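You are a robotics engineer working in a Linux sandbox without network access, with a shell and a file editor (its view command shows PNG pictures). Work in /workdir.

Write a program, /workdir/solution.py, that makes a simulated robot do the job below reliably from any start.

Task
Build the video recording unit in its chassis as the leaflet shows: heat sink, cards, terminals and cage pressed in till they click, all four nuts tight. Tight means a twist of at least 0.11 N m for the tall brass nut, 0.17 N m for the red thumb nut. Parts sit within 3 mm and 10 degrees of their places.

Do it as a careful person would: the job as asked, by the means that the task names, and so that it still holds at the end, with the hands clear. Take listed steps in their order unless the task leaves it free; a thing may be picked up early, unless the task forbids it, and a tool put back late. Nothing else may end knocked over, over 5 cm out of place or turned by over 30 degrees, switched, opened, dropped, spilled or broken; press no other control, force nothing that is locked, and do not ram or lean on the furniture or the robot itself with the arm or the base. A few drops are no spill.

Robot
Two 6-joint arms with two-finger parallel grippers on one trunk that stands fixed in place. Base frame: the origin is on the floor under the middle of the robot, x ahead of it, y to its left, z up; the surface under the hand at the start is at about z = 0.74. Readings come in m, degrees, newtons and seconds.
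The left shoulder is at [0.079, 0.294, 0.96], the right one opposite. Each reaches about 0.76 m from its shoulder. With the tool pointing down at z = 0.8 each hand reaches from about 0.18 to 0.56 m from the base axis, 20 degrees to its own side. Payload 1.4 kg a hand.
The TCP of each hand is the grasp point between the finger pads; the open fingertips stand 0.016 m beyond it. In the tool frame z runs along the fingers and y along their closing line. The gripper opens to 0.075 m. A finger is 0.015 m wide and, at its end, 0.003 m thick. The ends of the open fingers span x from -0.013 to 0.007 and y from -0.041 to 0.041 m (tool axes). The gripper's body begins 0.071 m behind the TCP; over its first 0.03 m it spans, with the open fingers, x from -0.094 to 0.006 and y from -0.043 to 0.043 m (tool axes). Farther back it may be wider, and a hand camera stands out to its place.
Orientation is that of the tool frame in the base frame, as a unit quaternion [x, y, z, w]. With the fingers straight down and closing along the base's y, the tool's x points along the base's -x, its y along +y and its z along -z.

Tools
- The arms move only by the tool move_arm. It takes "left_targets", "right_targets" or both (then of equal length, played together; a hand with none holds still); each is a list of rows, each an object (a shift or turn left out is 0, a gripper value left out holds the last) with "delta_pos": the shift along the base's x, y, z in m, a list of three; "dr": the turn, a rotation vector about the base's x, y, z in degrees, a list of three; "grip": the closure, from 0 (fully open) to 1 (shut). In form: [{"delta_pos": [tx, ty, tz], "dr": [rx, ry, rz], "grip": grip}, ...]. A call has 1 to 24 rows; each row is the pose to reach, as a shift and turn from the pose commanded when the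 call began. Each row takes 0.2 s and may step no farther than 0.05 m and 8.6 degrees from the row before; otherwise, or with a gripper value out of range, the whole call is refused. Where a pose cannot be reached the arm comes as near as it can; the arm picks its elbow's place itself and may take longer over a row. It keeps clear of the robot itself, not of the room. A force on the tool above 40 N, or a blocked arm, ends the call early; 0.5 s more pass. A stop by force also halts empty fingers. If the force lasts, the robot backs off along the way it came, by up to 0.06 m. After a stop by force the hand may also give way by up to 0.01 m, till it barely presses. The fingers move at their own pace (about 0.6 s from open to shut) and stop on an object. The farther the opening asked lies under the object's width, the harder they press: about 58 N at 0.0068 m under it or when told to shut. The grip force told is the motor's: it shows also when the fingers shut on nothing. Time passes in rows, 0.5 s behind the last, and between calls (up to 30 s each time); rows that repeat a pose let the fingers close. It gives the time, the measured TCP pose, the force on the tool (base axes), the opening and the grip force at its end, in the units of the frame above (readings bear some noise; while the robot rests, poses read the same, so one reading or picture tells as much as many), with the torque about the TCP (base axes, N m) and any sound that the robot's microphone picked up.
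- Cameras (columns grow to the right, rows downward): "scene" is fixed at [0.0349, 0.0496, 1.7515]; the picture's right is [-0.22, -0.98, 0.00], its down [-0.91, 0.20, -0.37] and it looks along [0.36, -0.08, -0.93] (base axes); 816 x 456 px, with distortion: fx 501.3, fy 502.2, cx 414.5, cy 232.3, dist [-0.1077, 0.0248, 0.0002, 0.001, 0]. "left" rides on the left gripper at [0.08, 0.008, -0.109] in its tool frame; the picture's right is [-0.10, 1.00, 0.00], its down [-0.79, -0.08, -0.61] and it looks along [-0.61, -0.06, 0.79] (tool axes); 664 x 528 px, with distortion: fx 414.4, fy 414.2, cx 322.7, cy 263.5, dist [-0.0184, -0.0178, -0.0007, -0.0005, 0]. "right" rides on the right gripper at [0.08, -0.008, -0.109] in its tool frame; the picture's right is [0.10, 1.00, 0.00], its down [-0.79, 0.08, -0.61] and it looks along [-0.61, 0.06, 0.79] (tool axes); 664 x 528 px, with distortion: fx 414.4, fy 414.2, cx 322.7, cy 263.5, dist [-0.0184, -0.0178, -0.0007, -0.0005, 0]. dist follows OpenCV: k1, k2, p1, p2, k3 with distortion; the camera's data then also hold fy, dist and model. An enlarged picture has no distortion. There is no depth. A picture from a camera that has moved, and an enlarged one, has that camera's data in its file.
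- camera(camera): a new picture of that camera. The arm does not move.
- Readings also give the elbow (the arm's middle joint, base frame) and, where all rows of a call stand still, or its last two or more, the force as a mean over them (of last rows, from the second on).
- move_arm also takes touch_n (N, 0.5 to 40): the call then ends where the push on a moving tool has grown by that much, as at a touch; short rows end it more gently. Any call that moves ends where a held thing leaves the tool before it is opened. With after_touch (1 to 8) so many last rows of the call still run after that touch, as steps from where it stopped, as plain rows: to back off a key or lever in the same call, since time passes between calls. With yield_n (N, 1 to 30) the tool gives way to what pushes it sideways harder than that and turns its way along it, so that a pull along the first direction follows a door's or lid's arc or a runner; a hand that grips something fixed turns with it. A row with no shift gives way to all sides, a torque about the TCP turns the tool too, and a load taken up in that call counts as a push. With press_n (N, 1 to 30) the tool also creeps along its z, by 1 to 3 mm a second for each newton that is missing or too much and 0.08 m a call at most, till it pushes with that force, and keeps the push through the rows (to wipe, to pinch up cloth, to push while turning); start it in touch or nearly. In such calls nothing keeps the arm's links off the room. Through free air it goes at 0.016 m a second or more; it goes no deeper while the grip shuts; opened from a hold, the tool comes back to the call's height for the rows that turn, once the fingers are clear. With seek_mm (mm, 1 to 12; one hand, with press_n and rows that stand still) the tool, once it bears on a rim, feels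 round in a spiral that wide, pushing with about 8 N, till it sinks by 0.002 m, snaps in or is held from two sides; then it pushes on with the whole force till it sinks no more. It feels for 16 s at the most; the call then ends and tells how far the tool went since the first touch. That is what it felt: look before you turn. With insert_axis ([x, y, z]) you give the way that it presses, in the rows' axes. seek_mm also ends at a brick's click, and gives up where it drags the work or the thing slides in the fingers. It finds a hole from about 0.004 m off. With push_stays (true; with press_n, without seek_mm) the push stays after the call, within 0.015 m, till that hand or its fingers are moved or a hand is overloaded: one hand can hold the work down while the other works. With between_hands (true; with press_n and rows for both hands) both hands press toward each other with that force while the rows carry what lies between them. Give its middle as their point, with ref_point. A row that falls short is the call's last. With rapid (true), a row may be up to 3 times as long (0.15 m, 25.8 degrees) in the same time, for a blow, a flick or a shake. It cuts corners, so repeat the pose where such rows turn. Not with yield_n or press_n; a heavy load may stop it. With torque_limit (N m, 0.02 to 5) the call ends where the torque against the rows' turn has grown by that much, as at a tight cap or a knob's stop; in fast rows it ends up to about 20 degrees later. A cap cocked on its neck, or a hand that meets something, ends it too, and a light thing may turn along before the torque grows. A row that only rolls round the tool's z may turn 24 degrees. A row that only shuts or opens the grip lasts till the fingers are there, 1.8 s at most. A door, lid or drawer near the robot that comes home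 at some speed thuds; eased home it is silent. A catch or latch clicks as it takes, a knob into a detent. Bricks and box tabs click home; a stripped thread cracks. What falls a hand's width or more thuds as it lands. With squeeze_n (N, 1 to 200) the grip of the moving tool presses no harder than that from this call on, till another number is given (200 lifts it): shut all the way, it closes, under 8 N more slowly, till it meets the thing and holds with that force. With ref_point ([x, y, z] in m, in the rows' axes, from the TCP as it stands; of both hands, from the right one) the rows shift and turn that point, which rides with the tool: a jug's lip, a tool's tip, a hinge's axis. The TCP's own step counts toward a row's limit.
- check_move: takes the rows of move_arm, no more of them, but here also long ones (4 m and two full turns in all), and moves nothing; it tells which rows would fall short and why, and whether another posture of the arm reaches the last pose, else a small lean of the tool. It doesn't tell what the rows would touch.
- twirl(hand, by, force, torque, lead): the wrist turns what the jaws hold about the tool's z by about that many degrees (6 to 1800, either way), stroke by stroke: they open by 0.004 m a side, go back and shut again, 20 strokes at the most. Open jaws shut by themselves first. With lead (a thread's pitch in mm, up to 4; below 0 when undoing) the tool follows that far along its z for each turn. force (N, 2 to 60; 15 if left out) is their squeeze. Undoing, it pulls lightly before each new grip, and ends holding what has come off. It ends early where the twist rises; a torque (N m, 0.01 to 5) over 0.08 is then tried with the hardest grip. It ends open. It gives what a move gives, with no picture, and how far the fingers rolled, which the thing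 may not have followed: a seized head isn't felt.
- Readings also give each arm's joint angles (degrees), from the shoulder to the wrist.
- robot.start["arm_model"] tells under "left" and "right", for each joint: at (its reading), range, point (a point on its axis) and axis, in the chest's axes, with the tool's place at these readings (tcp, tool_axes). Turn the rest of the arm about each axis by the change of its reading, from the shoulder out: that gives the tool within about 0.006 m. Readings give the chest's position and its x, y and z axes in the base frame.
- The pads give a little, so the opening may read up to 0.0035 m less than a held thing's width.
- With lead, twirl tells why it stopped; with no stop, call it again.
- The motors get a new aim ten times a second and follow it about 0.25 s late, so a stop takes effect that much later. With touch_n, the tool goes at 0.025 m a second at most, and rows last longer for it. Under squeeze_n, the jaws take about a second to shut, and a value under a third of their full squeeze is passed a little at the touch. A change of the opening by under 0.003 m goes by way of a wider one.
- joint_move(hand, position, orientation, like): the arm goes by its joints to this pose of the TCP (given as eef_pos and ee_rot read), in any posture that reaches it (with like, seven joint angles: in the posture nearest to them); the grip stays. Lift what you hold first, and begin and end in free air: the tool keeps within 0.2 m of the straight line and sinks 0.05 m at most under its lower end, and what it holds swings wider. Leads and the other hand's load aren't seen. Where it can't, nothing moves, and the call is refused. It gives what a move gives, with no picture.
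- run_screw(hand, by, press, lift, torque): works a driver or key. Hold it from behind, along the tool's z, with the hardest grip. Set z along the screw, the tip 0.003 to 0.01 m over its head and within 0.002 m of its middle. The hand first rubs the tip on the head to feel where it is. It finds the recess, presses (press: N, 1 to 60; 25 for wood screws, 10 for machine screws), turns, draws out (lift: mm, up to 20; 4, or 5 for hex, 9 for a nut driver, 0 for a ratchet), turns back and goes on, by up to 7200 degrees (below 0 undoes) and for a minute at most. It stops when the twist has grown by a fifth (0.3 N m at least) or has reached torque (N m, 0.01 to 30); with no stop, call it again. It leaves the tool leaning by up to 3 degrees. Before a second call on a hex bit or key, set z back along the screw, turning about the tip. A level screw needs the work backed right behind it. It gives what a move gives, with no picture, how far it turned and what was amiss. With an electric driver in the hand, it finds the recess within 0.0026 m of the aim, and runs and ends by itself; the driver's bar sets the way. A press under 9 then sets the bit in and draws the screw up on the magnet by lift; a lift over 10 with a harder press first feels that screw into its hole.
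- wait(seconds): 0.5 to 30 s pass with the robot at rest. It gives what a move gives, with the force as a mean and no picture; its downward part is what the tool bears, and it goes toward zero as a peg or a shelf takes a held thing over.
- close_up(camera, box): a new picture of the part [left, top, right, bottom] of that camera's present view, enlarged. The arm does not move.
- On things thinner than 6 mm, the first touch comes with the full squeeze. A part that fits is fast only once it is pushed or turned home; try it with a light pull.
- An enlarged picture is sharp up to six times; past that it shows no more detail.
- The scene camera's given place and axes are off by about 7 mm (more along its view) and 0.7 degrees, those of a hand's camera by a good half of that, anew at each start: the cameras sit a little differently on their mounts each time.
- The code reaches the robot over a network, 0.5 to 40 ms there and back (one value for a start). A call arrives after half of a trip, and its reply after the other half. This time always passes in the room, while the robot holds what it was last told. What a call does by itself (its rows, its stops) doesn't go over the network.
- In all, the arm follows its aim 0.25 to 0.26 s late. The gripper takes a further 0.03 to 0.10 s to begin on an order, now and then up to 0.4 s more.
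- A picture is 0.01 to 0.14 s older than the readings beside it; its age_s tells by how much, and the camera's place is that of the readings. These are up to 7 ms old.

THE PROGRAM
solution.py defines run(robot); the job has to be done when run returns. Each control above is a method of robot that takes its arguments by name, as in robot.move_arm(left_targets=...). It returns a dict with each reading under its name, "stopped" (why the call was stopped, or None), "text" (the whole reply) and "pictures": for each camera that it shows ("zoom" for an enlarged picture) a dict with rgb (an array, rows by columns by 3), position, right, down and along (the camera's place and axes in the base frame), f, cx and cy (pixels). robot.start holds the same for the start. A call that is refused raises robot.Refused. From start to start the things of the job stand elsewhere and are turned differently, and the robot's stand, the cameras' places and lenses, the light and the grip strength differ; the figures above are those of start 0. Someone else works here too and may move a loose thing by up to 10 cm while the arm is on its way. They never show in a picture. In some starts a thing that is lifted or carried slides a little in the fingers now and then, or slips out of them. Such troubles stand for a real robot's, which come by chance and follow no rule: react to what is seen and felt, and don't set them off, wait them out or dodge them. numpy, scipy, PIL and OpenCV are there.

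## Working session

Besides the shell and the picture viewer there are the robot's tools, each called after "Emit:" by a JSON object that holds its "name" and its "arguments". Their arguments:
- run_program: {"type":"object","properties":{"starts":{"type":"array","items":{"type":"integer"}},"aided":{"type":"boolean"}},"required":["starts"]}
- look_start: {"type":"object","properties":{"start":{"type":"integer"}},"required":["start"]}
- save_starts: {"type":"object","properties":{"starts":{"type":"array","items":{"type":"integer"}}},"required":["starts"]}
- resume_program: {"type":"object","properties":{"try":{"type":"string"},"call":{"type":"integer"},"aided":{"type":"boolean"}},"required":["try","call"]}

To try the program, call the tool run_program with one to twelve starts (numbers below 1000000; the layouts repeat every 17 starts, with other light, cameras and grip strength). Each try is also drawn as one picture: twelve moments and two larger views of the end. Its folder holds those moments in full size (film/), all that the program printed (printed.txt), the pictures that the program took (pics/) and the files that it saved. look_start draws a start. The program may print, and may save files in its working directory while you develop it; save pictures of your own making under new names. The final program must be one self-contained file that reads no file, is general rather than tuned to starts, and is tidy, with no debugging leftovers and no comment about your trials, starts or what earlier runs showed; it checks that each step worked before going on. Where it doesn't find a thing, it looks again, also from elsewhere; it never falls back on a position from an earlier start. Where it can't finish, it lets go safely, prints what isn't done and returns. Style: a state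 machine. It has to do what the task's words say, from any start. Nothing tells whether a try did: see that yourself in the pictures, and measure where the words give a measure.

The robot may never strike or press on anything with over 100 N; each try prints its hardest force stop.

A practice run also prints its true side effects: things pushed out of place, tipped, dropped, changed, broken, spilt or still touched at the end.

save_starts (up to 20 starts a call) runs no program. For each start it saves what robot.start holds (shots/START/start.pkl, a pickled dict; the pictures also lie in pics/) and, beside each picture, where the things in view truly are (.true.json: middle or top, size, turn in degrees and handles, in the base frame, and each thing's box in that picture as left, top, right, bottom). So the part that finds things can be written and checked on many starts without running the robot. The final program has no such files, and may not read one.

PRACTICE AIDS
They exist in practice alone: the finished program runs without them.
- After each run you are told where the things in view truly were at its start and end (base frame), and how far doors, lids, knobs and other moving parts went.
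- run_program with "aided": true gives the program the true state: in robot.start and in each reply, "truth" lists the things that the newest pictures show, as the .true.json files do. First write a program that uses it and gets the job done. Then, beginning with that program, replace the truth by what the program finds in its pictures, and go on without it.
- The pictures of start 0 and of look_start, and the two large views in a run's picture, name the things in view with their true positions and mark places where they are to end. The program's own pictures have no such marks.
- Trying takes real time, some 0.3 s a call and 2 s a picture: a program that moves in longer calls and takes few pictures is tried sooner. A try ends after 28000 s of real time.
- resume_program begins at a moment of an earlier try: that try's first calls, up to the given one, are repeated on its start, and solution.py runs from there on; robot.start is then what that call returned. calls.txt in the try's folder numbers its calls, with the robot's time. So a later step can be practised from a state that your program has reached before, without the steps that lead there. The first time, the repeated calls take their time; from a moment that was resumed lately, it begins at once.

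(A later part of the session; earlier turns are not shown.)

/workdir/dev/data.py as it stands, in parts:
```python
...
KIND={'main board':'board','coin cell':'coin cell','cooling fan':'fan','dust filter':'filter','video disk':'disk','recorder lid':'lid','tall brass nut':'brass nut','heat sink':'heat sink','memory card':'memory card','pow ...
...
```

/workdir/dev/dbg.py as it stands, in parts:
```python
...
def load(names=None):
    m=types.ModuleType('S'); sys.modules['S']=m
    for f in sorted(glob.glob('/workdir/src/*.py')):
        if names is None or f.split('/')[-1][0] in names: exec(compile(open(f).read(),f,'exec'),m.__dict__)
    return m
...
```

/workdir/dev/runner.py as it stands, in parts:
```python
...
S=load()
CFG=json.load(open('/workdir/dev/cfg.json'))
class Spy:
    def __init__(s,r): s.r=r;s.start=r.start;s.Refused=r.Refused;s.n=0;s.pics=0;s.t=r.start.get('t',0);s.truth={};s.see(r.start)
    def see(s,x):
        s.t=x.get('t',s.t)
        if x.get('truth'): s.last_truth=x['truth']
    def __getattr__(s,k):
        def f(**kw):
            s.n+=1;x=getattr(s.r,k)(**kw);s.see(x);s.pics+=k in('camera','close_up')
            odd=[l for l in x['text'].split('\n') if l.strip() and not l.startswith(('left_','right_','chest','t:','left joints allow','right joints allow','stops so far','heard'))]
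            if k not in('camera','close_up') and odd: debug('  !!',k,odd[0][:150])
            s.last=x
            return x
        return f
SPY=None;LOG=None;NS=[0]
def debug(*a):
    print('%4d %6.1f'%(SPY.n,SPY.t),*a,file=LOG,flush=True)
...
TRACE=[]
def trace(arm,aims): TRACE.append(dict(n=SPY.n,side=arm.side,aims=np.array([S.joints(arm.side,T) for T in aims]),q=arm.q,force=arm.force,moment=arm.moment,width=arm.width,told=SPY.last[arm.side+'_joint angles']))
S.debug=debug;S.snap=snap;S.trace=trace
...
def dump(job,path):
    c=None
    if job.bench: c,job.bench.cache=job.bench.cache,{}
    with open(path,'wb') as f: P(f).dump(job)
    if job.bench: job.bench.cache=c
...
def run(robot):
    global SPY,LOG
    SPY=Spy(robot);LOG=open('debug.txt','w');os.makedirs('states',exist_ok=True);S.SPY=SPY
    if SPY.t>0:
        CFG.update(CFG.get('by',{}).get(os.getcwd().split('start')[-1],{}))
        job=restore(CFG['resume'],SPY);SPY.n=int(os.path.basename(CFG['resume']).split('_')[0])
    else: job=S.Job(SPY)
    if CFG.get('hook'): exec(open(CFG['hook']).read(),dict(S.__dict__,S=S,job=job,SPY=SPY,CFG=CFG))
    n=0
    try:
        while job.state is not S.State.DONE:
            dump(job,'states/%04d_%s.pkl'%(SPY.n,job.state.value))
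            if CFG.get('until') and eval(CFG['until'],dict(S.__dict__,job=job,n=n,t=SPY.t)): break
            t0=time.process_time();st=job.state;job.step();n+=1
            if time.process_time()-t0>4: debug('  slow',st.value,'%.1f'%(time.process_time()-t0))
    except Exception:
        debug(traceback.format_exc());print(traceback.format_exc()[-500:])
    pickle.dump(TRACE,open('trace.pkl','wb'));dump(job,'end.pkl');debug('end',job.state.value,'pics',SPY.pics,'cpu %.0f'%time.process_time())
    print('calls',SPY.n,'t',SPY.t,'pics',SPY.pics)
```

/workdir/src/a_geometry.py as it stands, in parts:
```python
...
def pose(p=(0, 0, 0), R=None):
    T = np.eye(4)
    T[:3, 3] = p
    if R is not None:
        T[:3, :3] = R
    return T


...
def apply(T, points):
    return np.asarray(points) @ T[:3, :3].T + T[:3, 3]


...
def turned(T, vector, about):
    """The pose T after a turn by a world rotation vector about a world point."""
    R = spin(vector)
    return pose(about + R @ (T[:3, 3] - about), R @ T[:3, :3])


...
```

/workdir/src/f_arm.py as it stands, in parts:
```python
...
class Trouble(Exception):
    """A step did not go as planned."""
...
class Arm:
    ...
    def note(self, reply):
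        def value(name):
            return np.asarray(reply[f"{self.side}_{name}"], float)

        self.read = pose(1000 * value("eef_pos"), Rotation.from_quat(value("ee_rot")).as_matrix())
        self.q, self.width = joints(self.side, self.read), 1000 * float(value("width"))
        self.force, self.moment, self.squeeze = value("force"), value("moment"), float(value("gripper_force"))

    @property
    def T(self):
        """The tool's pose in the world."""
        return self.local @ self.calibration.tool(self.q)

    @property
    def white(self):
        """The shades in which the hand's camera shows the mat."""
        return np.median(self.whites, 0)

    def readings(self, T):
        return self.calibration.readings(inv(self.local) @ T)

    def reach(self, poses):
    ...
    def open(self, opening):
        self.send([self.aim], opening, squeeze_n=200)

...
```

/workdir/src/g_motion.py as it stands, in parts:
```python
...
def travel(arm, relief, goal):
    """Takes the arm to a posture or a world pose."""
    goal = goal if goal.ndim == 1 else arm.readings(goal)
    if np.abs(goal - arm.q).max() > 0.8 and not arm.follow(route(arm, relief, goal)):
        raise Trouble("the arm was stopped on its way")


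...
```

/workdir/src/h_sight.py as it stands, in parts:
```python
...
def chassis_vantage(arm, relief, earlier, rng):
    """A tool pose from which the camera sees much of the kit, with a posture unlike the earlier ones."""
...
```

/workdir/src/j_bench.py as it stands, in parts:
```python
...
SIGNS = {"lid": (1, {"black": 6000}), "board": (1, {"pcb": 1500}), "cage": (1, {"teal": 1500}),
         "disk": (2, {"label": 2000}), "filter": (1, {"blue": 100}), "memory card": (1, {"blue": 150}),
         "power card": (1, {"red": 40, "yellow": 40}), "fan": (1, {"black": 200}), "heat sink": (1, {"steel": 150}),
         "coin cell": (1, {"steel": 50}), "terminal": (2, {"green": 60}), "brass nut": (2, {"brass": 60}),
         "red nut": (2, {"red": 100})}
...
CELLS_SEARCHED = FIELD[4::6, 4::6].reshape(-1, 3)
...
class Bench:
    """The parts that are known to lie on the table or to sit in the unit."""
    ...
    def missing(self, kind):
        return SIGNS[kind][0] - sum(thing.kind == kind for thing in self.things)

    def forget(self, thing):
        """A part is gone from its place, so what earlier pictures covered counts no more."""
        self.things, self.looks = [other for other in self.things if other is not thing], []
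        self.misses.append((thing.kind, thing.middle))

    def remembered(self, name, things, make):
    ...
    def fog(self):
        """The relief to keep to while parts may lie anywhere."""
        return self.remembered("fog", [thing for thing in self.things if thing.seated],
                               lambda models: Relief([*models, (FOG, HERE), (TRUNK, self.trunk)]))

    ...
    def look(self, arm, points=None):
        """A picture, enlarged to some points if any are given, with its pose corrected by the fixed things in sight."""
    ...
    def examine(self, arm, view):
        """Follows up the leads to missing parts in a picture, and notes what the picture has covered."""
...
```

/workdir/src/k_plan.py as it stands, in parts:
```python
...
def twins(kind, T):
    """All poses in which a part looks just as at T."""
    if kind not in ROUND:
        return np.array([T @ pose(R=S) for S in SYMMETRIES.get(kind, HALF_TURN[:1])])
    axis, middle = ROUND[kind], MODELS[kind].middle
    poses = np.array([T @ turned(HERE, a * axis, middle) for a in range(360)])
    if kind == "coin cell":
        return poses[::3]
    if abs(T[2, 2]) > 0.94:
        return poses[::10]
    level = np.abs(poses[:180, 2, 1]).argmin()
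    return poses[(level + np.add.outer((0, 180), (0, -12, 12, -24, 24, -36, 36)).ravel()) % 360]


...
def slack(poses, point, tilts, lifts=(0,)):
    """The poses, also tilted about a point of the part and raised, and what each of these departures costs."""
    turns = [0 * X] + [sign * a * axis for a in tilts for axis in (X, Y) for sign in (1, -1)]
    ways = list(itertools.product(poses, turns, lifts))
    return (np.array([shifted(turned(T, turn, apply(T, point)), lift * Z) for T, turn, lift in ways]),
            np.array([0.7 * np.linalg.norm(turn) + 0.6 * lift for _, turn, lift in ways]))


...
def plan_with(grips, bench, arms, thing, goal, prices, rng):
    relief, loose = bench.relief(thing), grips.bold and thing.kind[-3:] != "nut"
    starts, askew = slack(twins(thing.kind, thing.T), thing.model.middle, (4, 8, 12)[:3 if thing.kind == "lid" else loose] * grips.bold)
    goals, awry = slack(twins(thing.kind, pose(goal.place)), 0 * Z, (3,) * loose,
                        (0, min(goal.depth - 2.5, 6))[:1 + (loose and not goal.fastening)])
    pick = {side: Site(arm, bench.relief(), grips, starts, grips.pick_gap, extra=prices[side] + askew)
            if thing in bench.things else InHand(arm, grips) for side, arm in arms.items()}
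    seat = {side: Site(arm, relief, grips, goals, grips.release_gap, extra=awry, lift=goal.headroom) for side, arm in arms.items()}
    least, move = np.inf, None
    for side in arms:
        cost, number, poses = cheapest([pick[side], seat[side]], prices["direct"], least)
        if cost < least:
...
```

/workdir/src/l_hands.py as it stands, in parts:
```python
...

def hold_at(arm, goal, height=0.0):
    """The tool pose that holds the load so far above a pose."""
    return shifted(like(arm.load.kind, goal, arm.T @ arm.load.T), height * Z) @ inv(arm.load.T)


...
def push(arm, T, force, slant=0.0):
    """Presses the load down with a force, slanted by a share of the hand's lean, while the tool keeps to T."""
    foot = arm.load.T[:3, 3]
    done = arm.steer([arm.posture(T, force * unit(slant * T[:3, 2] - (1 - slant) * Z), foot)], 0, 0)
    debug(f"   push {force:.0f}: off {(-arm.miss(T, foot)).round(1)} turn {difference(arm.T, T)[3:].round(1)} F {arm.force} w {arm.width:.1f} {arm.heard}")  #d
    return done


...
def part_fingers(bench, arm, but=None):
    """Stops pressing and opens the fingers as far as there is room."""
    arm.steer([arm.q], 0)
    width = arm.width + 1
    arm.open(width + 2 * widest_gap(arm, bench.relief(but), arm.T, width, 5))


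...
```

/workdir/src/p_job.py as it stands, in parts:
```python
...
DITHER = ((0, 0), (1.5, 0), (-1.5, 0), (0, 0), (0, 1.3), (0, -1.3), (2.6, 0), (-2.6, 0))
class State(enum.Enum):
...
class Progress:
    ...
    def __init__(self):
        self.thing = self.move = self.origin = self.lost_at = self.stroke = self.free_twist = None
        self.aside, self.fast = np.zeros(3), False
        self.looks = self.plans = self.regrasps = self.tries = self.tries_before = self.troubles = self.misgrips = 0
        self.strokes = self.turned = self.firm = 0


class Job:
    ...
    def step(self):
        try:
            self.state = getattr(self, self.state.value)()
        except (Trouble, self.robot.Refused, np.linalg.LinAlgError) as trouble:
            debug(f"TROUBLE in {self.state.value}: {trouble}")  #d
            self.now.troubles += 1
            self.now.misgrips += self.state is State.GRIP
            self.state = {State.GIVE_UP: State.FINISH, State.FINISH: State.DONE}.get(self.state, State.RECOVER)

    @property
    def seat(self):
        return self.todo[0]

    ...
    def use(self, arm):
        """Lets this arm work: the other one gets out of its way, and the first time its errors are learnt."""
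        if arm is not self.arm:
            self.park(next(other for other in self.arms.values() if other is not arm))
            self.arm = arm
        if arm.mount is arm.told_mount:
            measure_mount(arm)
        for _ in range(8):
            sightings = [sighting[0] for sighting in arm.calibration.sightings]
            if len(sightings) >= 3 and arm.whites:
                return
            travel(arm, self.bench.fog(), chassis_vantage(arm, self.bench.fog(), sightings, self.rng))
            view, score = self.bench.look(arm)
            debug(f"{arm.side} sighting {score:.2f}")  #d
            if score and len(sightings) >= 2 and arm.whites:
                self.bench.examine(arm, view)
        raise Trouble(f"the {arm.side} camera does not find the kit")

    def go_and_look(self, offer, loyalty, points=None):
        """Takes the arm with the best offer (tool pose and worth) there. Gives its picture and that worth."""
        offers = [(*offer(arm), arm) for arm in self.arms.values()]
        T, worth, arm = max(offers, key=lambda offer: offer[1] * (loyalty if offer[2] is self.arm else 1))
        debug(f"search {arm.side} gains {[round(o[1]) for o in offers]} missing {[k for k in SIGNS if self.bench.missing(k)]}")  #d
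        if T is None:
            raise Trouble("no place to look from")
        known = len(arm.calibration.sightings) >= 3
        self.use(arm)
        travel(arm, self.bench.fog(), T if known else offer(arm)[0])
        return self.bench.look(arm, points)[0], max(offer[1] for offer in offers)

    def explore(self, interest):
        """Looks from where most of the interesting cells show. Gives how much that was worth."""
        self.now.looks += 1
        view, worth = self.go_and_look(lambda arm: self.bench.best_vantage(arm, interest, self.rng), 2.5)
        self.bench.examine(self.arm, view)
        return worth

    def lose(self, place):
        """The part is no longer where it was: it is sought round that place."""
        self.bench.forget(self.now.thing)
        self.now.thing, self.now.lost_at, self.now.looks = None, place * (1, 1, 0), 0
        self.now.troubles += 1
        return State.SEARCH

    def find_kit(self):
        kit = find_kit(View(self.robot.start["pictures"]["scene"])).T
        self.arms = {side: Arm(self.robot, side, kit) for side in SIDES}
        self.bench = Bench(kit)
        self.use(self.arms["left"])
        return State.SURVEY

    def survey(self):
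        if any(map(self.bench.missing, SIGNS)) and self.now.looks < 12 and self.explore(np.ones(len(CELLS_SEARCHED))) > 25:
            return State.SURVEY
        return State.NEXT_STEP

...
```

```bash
        debug("==", *([self.seat.kind, self.seat.place] if self.todo else ["all done"]))  #d
        return State.SEARCH if self.todo else State.FINISH

    def search(self):
        now, bench, kind = self.now, self.bench, self.seat.kind
        if now.troubles > 20 or now.looks > 24:
            return State.GIVE_UP
        if bench.loose(kind):
            now.thing = next((thing for thing in bench.loose(kind) if thing.aloft and not thing.located), None)
            return State.LOCATE if now.thing else State.PLAN
        interest = np.ones(len(CELLS_SEARCHED))
        if now.lost_at is not None:
            interest = 0.05 + 3 * np.exp(-0.5 * (np.linalg.norm(CELLS_SEARCHED - now.lost_at, axis=1) / 70) ** 2)
        if now.lost_at is None and now.looks < 6 or now.looks % 3 != 1:
            self.explore(interest)
        else:
            place = self.rng.choice(CELLS_SEARCHED) if now.lost_at is None else now.lost_at + (now.looks - 1) * self.rng.normal(0, 4, 3)
            place[2] = max(bench.base(place, 60), 0)
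            now.looks += 1
            view, _ = self.go_and_look(lambda arm: bench.side_vantage(arm, place, 60, [eye for eye, _ in bench.looks], self.rng), 1.5)
            bench.examine(self.arm, view)
            if not bench.loose(kind):
                bench.rummage(self.arm, view, kind, place)
        return State.SEARCH

    def locate(self):
        """Measures a part from two sides."""
        thing, views, whites = self.now.thing, [], []
        place, radius = thing.middle, thing.model.radius
        while len(views) < 2:
            eyes = [view.T[:3, 3] for view in views]
            views.append(self.go_and_look(lambda arm: self.bench.side_vantage(arm, place, radius, eyes, self.rng), 1.5,
                                          around(place, 1.6 * radius + 8))[0])
            whites.append(self.arm.white)
        found = self.bench.triangulate(thing, views, whites)
        debug(f"  located {found.score:.2f} c{found.colour:.2f} s{found.shown:.2f} at {found.T[:3, 3].round(1)} up {found.T[2, :3]}")  #d
        if found.score < 0.5 or found.colour < 0:
            return self.lose(place)
        thing.T, thing.located = found.T, True
        if self.seat.holds(found.T, 2.2) and (self.now.fast or self.seat.fastening != "click"):
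            return self.accept(found.T)
        return State.PLAN

    def plan(self):
        now, held = self.now, self.arm.load is not None
        prices = {side: 0.7 * (arm is not self.arm) for side, arm in self.arms.items()}
        prices.update(regrasp=REGRASP, delay=1 + 4 * now.regrasps, direct=60 * (held and now.tries - now.tries_before > 2))
        offers = [(*plan(self.bench, self.arms, thing, self.seat, prices, self.rng), thing)
                  for thing in ([now.thing] if now.thing else self.bench.loose(self.seat.kind))]
        cost, move, now.thing = min(offers, key=lambda offer: offer[0])
        now.plans += 1
        if move is None and not held and not now.thing.located:
            return State.LOCATE
        if move is None or now.plans > 24:
            debug("no plan")  #d
            return State.GIVE_UP
        now.move, now.tries_before = move, now.tries
        debug(f"plan {cost:.1f} {move.side} w{move.width:.0f} lean {angle((move.start @ move.pick)[:3, 2], -Z):.0f}>{angle((move.end @ move.grip)[:3, 2], -Z):.0f} onto {move.onto} {now.thing.middle.round()} > {move.end[:3, 3].round()}")  #d
        return State.CARRY if held else State.APPROACH

    def approach(self):
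        """Goes over the part and looks whether it still lies as planned."""
        thing, move = self.now.thing, self.now.move
        arm = self.arms[move.side]
        self.use(arm)
        arm.opening, relief = WIDEST, self.bench.relief()
        travel(arm, relief, above(arm, relief, move.start @ move.pick, 24, hand_shell(arm.side, WIDEST), 5))
        found = self.bench.identify(arm, look_at(self.bench, arm, thing), thing.kind, thing.middle, thing)
        planned = move.start
        shift, turn = gap(like(thing.kind, found.T, planned), planned, thing.model.middle)
        debug(f"  seen {found.score:.2f} c{found.colour:.2f} s{found.shown:.2f} moved {shift:.1f} {turn:.1f}")  #d
        if found.score < 0.52 or found.colour < 0:
            return self.lose(thing.middle)
        thing.T, move.start = found.T, like(thing.kind, found.T, planned)
        if shift < 12 and turn < 12 and feasible(arm, self.bench.relief(), move.start @ move.pick, move.width + 3):
            return State.GRIP
        return State.GRIP if shift < 2 and turn < 3 and self.now.plans % 3 == 0 else State.PLAN

    def grip(self):
        now = self.now
        now.origin = now.move.start
        take(self.bench, self.arm, now.thing, now.move)
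        return State.CARRY

    def carry(self):
        arm, relief, move = self.arm, self.bench.relief(), self.now.move
        tool = like(arm.load.kind, move.end, move.end @ move.grip @ arm.load.T) @ inv(arm.load.T)
        self.now.aside = way_down(arm, relief, tool, self.depth + 8)
        travel(arm, relief, above(arm, relief, shifted(tool, self.now.aside), self.depth + 10, arm.shell(), 4 + 0.06 * arm.load.model.radius))
        return State.ALIGN

    def align(self):
        """Brings the part close over its place, by what the hand's camera shows of both."""
        arm, goal, height = self.arm, self.now.move.end, self.depth + 8
        for again in range(3):
            slid = look_at_load(self.bench, arm)
            if slid and not feasible(arm, self.bench.relief(), hold_at(arm, goal), arm.width + 1):
                return State.PLAN
            foot, high = arm.load.T[:3, 3], load_offset(arm, goal)[2]
            start = within_reach(arm, hold_at(arm, goal, height), foot)
            if again == 2 or (np.divide(gap(start, arm.T, foot), (7, 2.5)) < 1).all():
                break
            if high > height + 12:
                arm.glide([within_reach(arm, shifted(hold_at(arm, goal, h), self.now.aside), foot) for h in (high, height)], 8, foot)
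            arm.settle(start, 3, 2, foot)
        return State.LOWER

    def lower(self):
        """Sets the part down, and rubs it round where it meets the rim of its place."""
        arm, now, depth = self.arm, self.now, self.depth
        fastening = self.seat.fastening if now.move.onto == "seat" else None
        sight = unit((arm.T @ arm.mount)[:3, 2] * (1, 1, 0) + 0.01 * X)
        goal = shifted(now.move.end, np.array([sight, np.cross(Z, sight)]).T @ DITHER[now.tries % len(DITHER)])
        foot, bottom = arm.load.T[:3, 3], THREAD * (fastening == "thread")
        now.tries, arm.heard = now.tries + (depth > 0), ""
        level = max(depth - 6, bottom - 1, 0)
        arm.glide([within_reach(arm, hold_at(arm, goal, depth + 3), foot), hold_at(arm, goal, level)], 2.5, foot)
        debug(f"  lowered to {level:.1f}: {load_offset(arm, now.move.end).round(1)} {arm.heard}")  #d
        if now.move.onto == "ground":
            return State.RELEASE
        for again in range(2):
            if load_offset(arm, goal)[2] < depth - 3.5:
                arm.glide([hold_at(arm, goal, bottom)], 3, foot)
                level = bottom
            push(arm, hold_at(arm, goal, level), 2.5)
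            if fastening == "click" and "snap" in arm.heard:
                return State.PRESS
            look_at_load(self.bench, arm)
            high = load_offset(arm, goal)[2]
            debug(f"  seen at {load_offset(arm, now.move.end).round(1)}")  #d
            if high < (depth - 3 if fastening else max(2, 0.45 * depth * again)) or again and fastening == "click":
                return State.PRESS if fastening == "click" else State.RELEASE
            if not again:
                wiggle(arm, hold_at(arm, goal, high), 3, 2.5)
        raise Trouble(f"the {arm.load.kind} does not go in")

    def press(self):
        """Pushes harder and harder till the part clicks."""
        arm = self.arm
        tool = hold_at(arm, self.now.move.rest)
        for force in range(6, 31, 3):
            if "snap" in arm.heard or not push(arm, tool, force, np.clip((force - 12) / 20, 0, 0.7)):
                break
        self.now.fast = "snap" in arm.heard
        if not self.now.fast:
            raise Trouble(f"the {arm.load.kind} does not click")
        return State.RELEASE

    def release(self):
        now = self.now
        now.thing = let_go(self.bench, self.arm)
        withdraw(self.bench, self.arm)
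        now.thing.T, now.thing.aloft = now.move.rest, now.move.onto == "seat"
        now.regrasps += 1
        return State.INSPECT if now.move.onto == "seat" else State.PLAN

    def inspect(self):
        """Looks whether the part sits in its place."""
        arm, thing, seat = self.arm, self.now.thing, self.seat
        play = THREAD / 2 * (seat.fastening == "thread")
        thing.T = pose(seat.place + play * Z * (not self.now.fast))
        view = look_at(self.bench, arm, thing)
        covers = arm.cover() + self.bench.covers(view.T[:3, 3], thing.middle, 1.5 * thing.model.radius, thing)
        found = fit(thing.model, [view], thing.T, trust((0.8, 0.8, 1 + play), 2), blurs_for(thing.model)[1:], covers)
        judged(thing.model, found, view, covers, arm.white)
        snap(f"seated {found.score:.2f}", view, [(thing.model, found.T), (self.bench.unit(), HERE)], covers + [(thing.model, found.T)])  #d
        debug(f"  seated {found.score:.2f} c{found.colour:.2f} s{found.shown:.2f} n{found.count} off {difference(found.T, like(thing.kind, pose(seat.place), found.T)).round(1)}")  #d
        if found.score > 0.55 and found.colour > 0 and found.shown > 0.2 and seat.holds(found.T, 2.0):
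            return self.accept(found.T)
        return State.LOCATE

    def accept(self, T):
        """The part is in its place at T. A nut is done only when it is tight and has come down."""
        now, seat = self.now, self.seat
        if seat.fastening == "thread" and not (now.fast and T[2, 3] < seat.place[2] + 2.5):
            now.thing.T, now.fast, now.troubles = pose(seat.place + THREAD / 2 * Z), False, now.troubles + 1
            return State.REACH_NUT if now.troubles < 20 else State.GIVE_UP
        now.thing.T, now.thing.seated = pose(seat.place), True
        self.todo.pop(0)
        return State.NEXT_STEP

    def reach_nut(self):
        """Puts the fingers round a nut that stands on its thread, with the longest turn ahead of them."""
        now, nut = self.now, self.now.thing
        prices = {side: 0.7 * (arm is not self.arm) for side, arm in self.arms.items()}
        stroke = now.stroke = best_stroke(self.arms, self.bench.relief(nut), nut.kind, nut.T[:3, 3], prices)
        if stroke is None:
            return State.GIVE_UP
        arm, relief, middle = stroke.arm, self.bench.relief(), len(stroke.tools) // 2
        debug(f"  stroke {arm.side} {stroke.degrees} lean {angle(stroke.tools[0][:3, 2], -Z):.0f}")  #d
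        self.use(arm)
        travel(arm, relief, above(arm, relief, stroke.tools[middle], 20, hand_shell(arm.side, WIDEST), 4))
        look_at(self.bench, arm, nut)
        arm.opening = stroke.width + 2 * NUT_GAP
        descend(arm, stroke.tools[middle], 16)
        arm.glide(list(stroke.tools[middle::-1]))
        arm.close(NUT_SQUEEZE)
        twists = stroke.turn(8)
        now.free_twist, now.firm = min(np.median(twists), 0.12), 0
        debug(f"  first twists {twists.round(2)} w {arm.width:.1f} sq {arm.squeeze}")  #d
        return State.TURN_NUT

    def turn_nut(self):
        now = self.now
        now.stroke.regrip()
        twist = now.stroke.turn()[0] - now.free_twist
        now.strokes, now.turned = now.strokes + 1, now.turned + now.stroke.degrees
        debug(f"   stroke {now.turned:.0f} twist {twist:.2f} off {difference(self.arm.T, now.stroke.tools[-1]).round(1)} sq {self.arm.squeeze} {self.arm.heard}")  #d
        if now.turned > 20 * 360:
            return State.GIVE_UP
        return State.TEST_NUT if twist > TIGHT[self.seat.kind] or now.strokes % 6 == 0 else State.TURN_NUT

    def test_nut(self):
        """Turns in stages and reads the twist. The nut is tight when it has borne enough in two turns running."""
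        now = self.now
        now.stroke.regrip()
        twists = now.stroke.turn(8) - now.free_twist
        now.turned += now.stroke.degrees
        now.firm = now.firm + 1 if np.sort(twists)[-2] > 1.2 * TIGHT[self.seat.kind] else 0
        debug(f"  test {now.turned:.0f} twists {twists.round(2)} sq {self.arm.squeeze} {self.arm.heard}")  #d
        if now.firm < 2:
            return State.TEST_NUT if now.firm else State.TURN_NUT
        now.fast, now.stroke = True, None
        part_fingers(self.bench, self.arm, now.thing)
        withdraw(self.bench, self.arm)
        return State.INSPECT

    def recover(self):
        """Gets the hand clear after a trouble and takes the step up again where that is safe."""
        arm, now = self.arm, self.now
        if now.troubles > 20:
            return State.GIVE_UP
        if arm is None or len(arm.calibration.sightings) < 3 and arm is self.arms["left"]:
            return State.FIND_KIT
        if arm.load and arm.width > EMPTY:
            rise(arm, self.depth + 8)
            return State.CARRY if now.tries - now.tries_before < 3 and now.troubles % 5 else State.PLAN
        dropped = arm.load and apply(arm.T, arm.load.middle)
        if arm.opening == 0 and arm.width > EMPTY:
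            part_fingers(self.bench, arm, now.thing)
        withdraw(self.bench, arm)
        if dropped is not None:
            return self.lose(dropped)
        if now.stroke:
            now.stroke = None
            return State.INSPECT
        if now.thing and (now.thing.aloft or now.misgrips % 3 == 2):
            return State.LOCATE
        return State.SEARCH

    def give_up(self):
        """Puts a held part back where it was taken and gets the hand clear."""
        arm, relief = self.arm, self.bench.relief()
        debug(f"GIVE UP {self.seat.kind}")  #d
        if arm.load and arm.width > EMPTY:
            tool = like(arm.load.kind, self.now.origin, self.now.origin) @ inv(arm.load.T)
            travel(arm, relief, above(arm, relief, tool, 25, arm.shell(), 4))
            arm.glide([tool], 4.0)
            let_go(self.bench, arm)
        elif arm.opening == 0:
            part_fingers(self.bench, arm, self.now.thing)
        withdraw(self.bench, arm)
        return State.FINISH

    def finish(self):
        self.park(self.arm)
        return State.DONE


def run(robot):
    np.empty(30_000_000, np.uint8)
    job = Job(robot)
    while job.state is not State.DONE:
        job.step()
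    print("Not done: " + ", ".join(seat.kind for seat in job.todo) if job.todo else "The unit is built.")
''')
sub('p_job.py','''        self.headroom = max(headroom, self.depth + 6)
''','''        self.headroom = max(headroom, self.depth + 6)

    def holds(self, T, within):
        """Whether a part at T sits here; a nut may stand higher on its thread."""
        off = difference(T, like(self.kind, pose(self.place), T))
        off[2] -= np.clip(off[2], 0, THREAD * (self.fastening == "thread"))
        return np.linalg.norm(off[:3]) < within and np.linalg.norm(off[3:]) < 3 * within
''')
sub('p_job.py','''self.todo, self.now, self.ending = list(LEAFLET), Progress(), False''','self.todo, self.now = list(LEAFLET), Progress()')
sub('p_job.py','tool = like(arm.load.kind, self.now.origin, self.now.origin) @ inv(arm.load.T)','tool = self.now.origin @ inv(arm.load.T)')
sub('p_job.py','''self.seat.depth - (move.end[2, 3] - move.rest[2, 3]) * (self.seat.kind != "fan")''','''self.seat.depth - (apply(move.end, MODELS[self.seat.kind].middle) - apply(move.rest, MODELS[self.seat.kind].middle))[2]''')
EOF
cat dev/lint.py; python build.py && python dev/lint.py; python build.py dev
```

```text
import sys,ast,builtins,glob,dis,types
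sys.path.insert(0,'/workdir/dev')
from dbg import load
S=load()
def names(c):
    for i in dis.get_instructions(c):
        if i.opname=='LOAD_GLOBAL': yield i.argval,c.co_name
    for k in c.co_consts:
        if isinstance(k,types.CodeType): yield from names(k)
text=''.join(open(f).read() for f in sorted(glob.glob('/workdir/src/*.py')))
used=set()
for n,w in names(compile(text,'x','exec')):
    used.add(n)
    if n not in S.__dict__ and not hasattr(builtins,n) and n not in('debug','snap','trace'): print('undefined',n,'in',w)
if len(sys.argv)>1:
    import re
    clean=''.join(l for l in text.splitlines(True) if not l.rstrip().endswith('#d'))
    for n in sorted({x.name for x in ast.walk(ast.parse(text)) if isinstance(x,(ast.FunctionDef,ast.ClassDef))}|{k for k in S.__dict__ if k.isupper()}):
        if len(re.findall(r'\b'+n+r'\b',clean))<2: print('unused',n)
2758 lines
```

```bash
cd /workdir && cat > dev/ed.py <<'EOF'
def sub(f,a,b,n=1):
    s=open('/workdir/src/'+f).read();assert s.count(a)>=1,(f,a);open('/workdir/src/'+f,'w').write(s.replace(a,b) if n==0 else s.replace(a,b,n))
def cut(f,a,b,new):
    s=open('/workdir/src/'+f).read();i=s.index(a);j=s.index(b,i) if b else len(s);open('/workdir/src/'+f,'w').write(s[:i]+new+s[j:])
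EOF
PYTHONPATH=dev python - <<'EOF'
from ed import *
sub('k_plan.py','''    if kind not in ROUND:
        return np.array([T @ pose(R=S) for S in SYMMETRIES.get(kind, HALF_TURN[:1])])
    axis, middle = ROUND[kind], MODELS[kind].middle
    poses = np.array([T @ turned(HERE, a * axis, middle) for a in range(360)])''','''    middle = MODELS[kind].middle
    if kind not in ROUND:
        return np.array([T @ pose(middle - S @ middle, S) for S in SYMMETRIES.get(kind, HALF_TURN[:1])])
    poses = np.array([T @ turned(HERE, a * ROUND[kind], middle) for a in range(360)])''')
sub('k_plan.py','also tilted about a point of the part and raised','also tilted about a point and raised')
sub('k_plan.py','turned(T, turn, apply(T, point))','turned(T, turn, point)')
sub('k_plan.py','slack(twins(thing.kind, thing.T), thing.model.middle,','slack(twins(thing.kind, thing.T), thing.middle,')
sub('k_plan.py','slack(twins(thing.kind, pose(goal.place)), 0 * Z,','slack(twins(thing.kind, pose(goal.place)), goal.place,')
sub('l_hands.py','def hold_at(','''def foot_of(arm):
    """The point of the tool's frame that is level with the load's lowest point and under its middle."""
    held, model = arm.T @ arm.load.T, arm.load.model
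    return apply(inv(arm.T), [*apply(held, model.middle)[:2], apply(held, model.corners)[:, 2].min()])


def hold_at(''')
sub('l_hands.py','foot = arm.load.T[:3, 3]','foot = foot_of(arm)',0)
sub('p_job.py','arm.load.T[:3, 3]','foot_of(arm)',0)
sub('l_hands.py','width = arm.width + 1\n','width = arm.width + 1.2\n')
sub('p_job.py','tool = hold_at(arm, self.now.move.rest)','tool = hold_at(arm, self.now.move.end)')
sub('j_bench.py','        self.misses.append((thing.kind, thing.middle))\n','')
sub('p_job.py','''    def lose(self, place):
        """The part is no longer where it was: it is sought round that place."""
        self.bench.forget(self.now.thing)
''','''    def lose(self, fallen_at=None):
        """The part is not where it was thought to lie, or it has fallen: it is sought round that place."""
        place = self.now.thing.middle if fallen_at is None else fallen_at
        self.bench.misses += [(self.seat.kind, place)] * (fallen_at is None)
        self.bench.forget(self.now.thing)
''')
sub('p_job.py','self.lose(place)','self.lose()');sub('p_job.py','self.lose(thing.middle)','self.lose()')
sub('p_job.py','''        interest = np.ones(len(CELLS_SEARCHED))
        if now.lost_at''','''        if now.looks == 10:
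            bench.misses = []
        interest = np.ones(len(CELLS_SEARCHED))
        if now.lost_at''')
cut('p_job.py','        offers = [(*offer(arm), arm)','    def explore(','''        while True:
            offers = [(*offer(arm), arm) for arm in self.arms.values()]
            T, worth, arm = max(offers, key=lambda each: each[1] * (loyalty if each[2] is self.arm else 1))
            debug(f"search {arm.side} gains {[round(o[1]) for o in offers]} missing {[k for k in SIGNS if self.bench.missing(k)]}")  #d
            if T is None:
                raise Trouble("no place to look from")
            known = arm.known
            self.use(arm)
            if known:
                travel(arm, self.bench.fog(), T)
                return self.bench.look(arm, points)[0], max(each[1] for each in offers)

''')
sub('f_arm.py','''    @property
    def white(self):''','''    @property
    def known(self):
        return len(self.calibration.sightings) >= 3 and len(self.whites) > 0

    @property
    def white(self):''')
cut('p_job.py','''        for _ in range(8):
            sightings''','''        raise Trouble(f"the {arm.side} camera''','''        for _ in range(8):
            if arm.known:
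                return
            postures = [sighting[0] for sighting in arm.calibration.sightings]
            travel(arm, self.bench.fog(), chassis_vantage(arm, self.bench.fog(), postures, self.rng))
            view, score = self.bench.look(arm)
            debug(f"{arm.side} sighting {score:.2f}")  #d
            if arm.known:
                self.bench.examine(arm, view)
''')
sub('p_job.py','''        self.bench = Bench(kit)
        self.use(self.arms["left"])
''','''        self.arm, self.bench = self.arms["right"], Bench(kit)
''')
sub('p_job.py','''    def survey(self):
''','''    def survey(self):
        if not self.arms["left"].known:
            self.use(self.arms["left"])
''')
sub('p_job.py','''        if arm is None or len(arm.calibration.sightings) < 3 and arm is self.arms["left"]:
            return State.FIND_KIT
''','''        if not self.arms["left"].known:
            return State.SURVEY
''')
sub('p_job.py','self.now.misgrips += self.state is State.GRIP\n','self.now.misgrips += self.state is State.GRIP\n            self.now.misfits += self.state in (State.LOWER, State.PRESS)\n')
sub('p_job.py','self.looks = self.plans = self.regrasps = self.tries = self.tries_before = self.troubles = self.misgrips = 0','self.looks = self.plans = self.regrasps = self.troubles = self.misgrips = self.misfits = self.misfits_before = 0')
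sub('p_job.py','now.tries - now.tries_before','now.misfits - now.misfits_before',0)
sub('p_job.py','now.move, now.tries_before = move, now.tries','now.move, now.misfits_before = move, now.misfits')
sub('p_job.py','DITHER[now.tries % len(DITHER)]','DITHER[now.misfits % len(DITHER)]')
sub('p_job.py','        now.tries, arm.heard = now.tries + (depth > 0), ""\n        level = max(depth - 6, bottom - 1, 0)','        arm.heard, level = "", max(depth - 6, bottom - 1, 0)')
s=open('dev/runner.py').read()
a=s.index('    try:\n        while job.state');b=s.index('    pickle.dump(TRACE')
s=s[:a]+'''    skipped=[]
    while job.state is not S.State.DONE:
        if job.state.value in('next_step','plan','locate','reach_nut','search','recover','give_up'): dump(job,'states/%04d_%s.pkl'%(SPY.n,job.state.value))
        if CFG.get('until') and eval(CFG['until'],dict(S.__dict__,job=job,n=n,t=SPY.t)): break
        t0=time.process_time();st=job.state
        try: job.step()
        except Exception:
            debug('CRASH',traceback.format_exc());print(traceback.format_exc()[-400:])
            job.state=S.State.DONE if st in(S.State.GIVE_UP,S.State.FINISH) or not job.bench else S.State.GIVE_UP
        n+=1
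        if st is S.State.GIVE_UP and job.state is S.State.FINISH and not job.arm.load and CFG.get('go_on',1):
            skipped.append(job.todo.pop(0).kind);job.state=S.State.NEXT_STEP
        if time.process_time()-t0>6: debug('  slow',st.value,'%.1f'%(time.process_time()-t0))
    print('skipped',skipped,'left',[x.kind for x in job.todo]);debug('skipped',skipped,'left',[x.kind for x in job.todo])
'''+s[b:]
s=s.replace('''def trace(arm,aims): TRACE.append''','''def trace(arm,aims): CFG.get('keep') and TRACE.append''')
s=s.replace('''            s.last=x
''','''            s.last=x
            if x.get('truth') and k=='close_up' and s.job and s.job.todo and s.job.state.value in('align','lower','inspect','locate','approach','reach_nut'):
                j=s.job;T=[t for t in x['truth'] if KIND.get(t['name'])==j.todo[0].kind];f=[t for t in x['truth'] if t['name']=='dust filter']
                for t in T[:2]: debug('     true',np.round(1000*np.array(t['centre'])-s.kit(j),1).tolist(),'yaw',t['yaw'],'tilt',t['tilt'],np.round(1000*np.array(t['foot_top_z'])-750).tolist())
''').replace('''    def see(s,x):''','''    job=None
    def kit(s,j):
        k=S.inv(j.bench.trunk)[:3,3]-(560,-13,750);return np.r_[np.round(k[:2]/50)*50,0]+(560,-12.85,750)
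    def see(s,x):''').replace("    if CFG.get('hook')","    SPY.job=job\n    if CFG.get('hook')").replace("S=load()\n","S=load()\nfrom data import KIND\n")
open('dev/runner.py','w').write(s)
EOF
python dev/lint.py; head -12 dev/data.py | cut -c1-200; df -h /workdir | tail -1; du -sh runs
```

```text
from dbg import *
import os
def views(S,run):
    L=pickle.load(open(f'{run}/log.pkl','rb'));out=[]
    for l in L:
        if 'pic' not in l: continue
        v=S.View(dict(rgb=np.array(Image.open(f"{run}/{l['pic']}")),f=l['f'],cx=l['centre'][0],cy=l['centre'][1],position=[0,0,0],right=[1,0,0],down=[0,1,0],along=[0,0,1]),l['T'])
        out.append((l,v))
    return out
KIND={'main board':'board','coin cell':'coin cell','cooling fan':'fan','dust filter':'filter','video disk':'disk','recorder lid':'lid','tall brass nut':'brass nut','heat sink':'heat sink','memory card
RUNS=[r for r in sorted(glob.glob('/workdir/runs/01[01]_start*')) if os.path.exists(r+'/log.pkl')]
def verdict(S,kind,T,t,K):
/dev/vda        252G  3.4G   78G   5% /
1.9G	runs
```

```bash
cd /workdir && ls src dev && wc -l src/* && cat dev/cfg.json && cat solution.py
```

```text
dev:
__pycache__
cfg.json
collect.py
data.py
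dbg.py
ed.py
k0.py
k1.py
kept.py
lint.py
log.sh
measure.py
off.py
pt.py
pt.sh
res.py
runner.py
sn.py

src:
a_geometry.py
b_models.py
c_vision.py
d_kinematics.py
e_world.py
f_arm.py
g_motion.py
h_sight.py
i_search.py
j_bench.py
k_plan.py
l_hands.py
m_nuts.py
p_job.py
   265 src/a_geometry.py
   162 src/b_models.py
   262 src/c_vision.py
    83 src/d_kinematics.py
   122 src/e_world.py
   254 src/f_arm.py
    84 src/g_motion.py
    77 src/h_sight.py
   204 src/i_search.py
   279 src/j_bench.py
   330 src/k_plan.py
   163 src/l_hands.py
    67 src/m_nuts.py
   440 src/p_job.py
  2792 total
{"keep":0}
import sys; sys.path.insert(0,'/workdir/dev')
from runner import run
```

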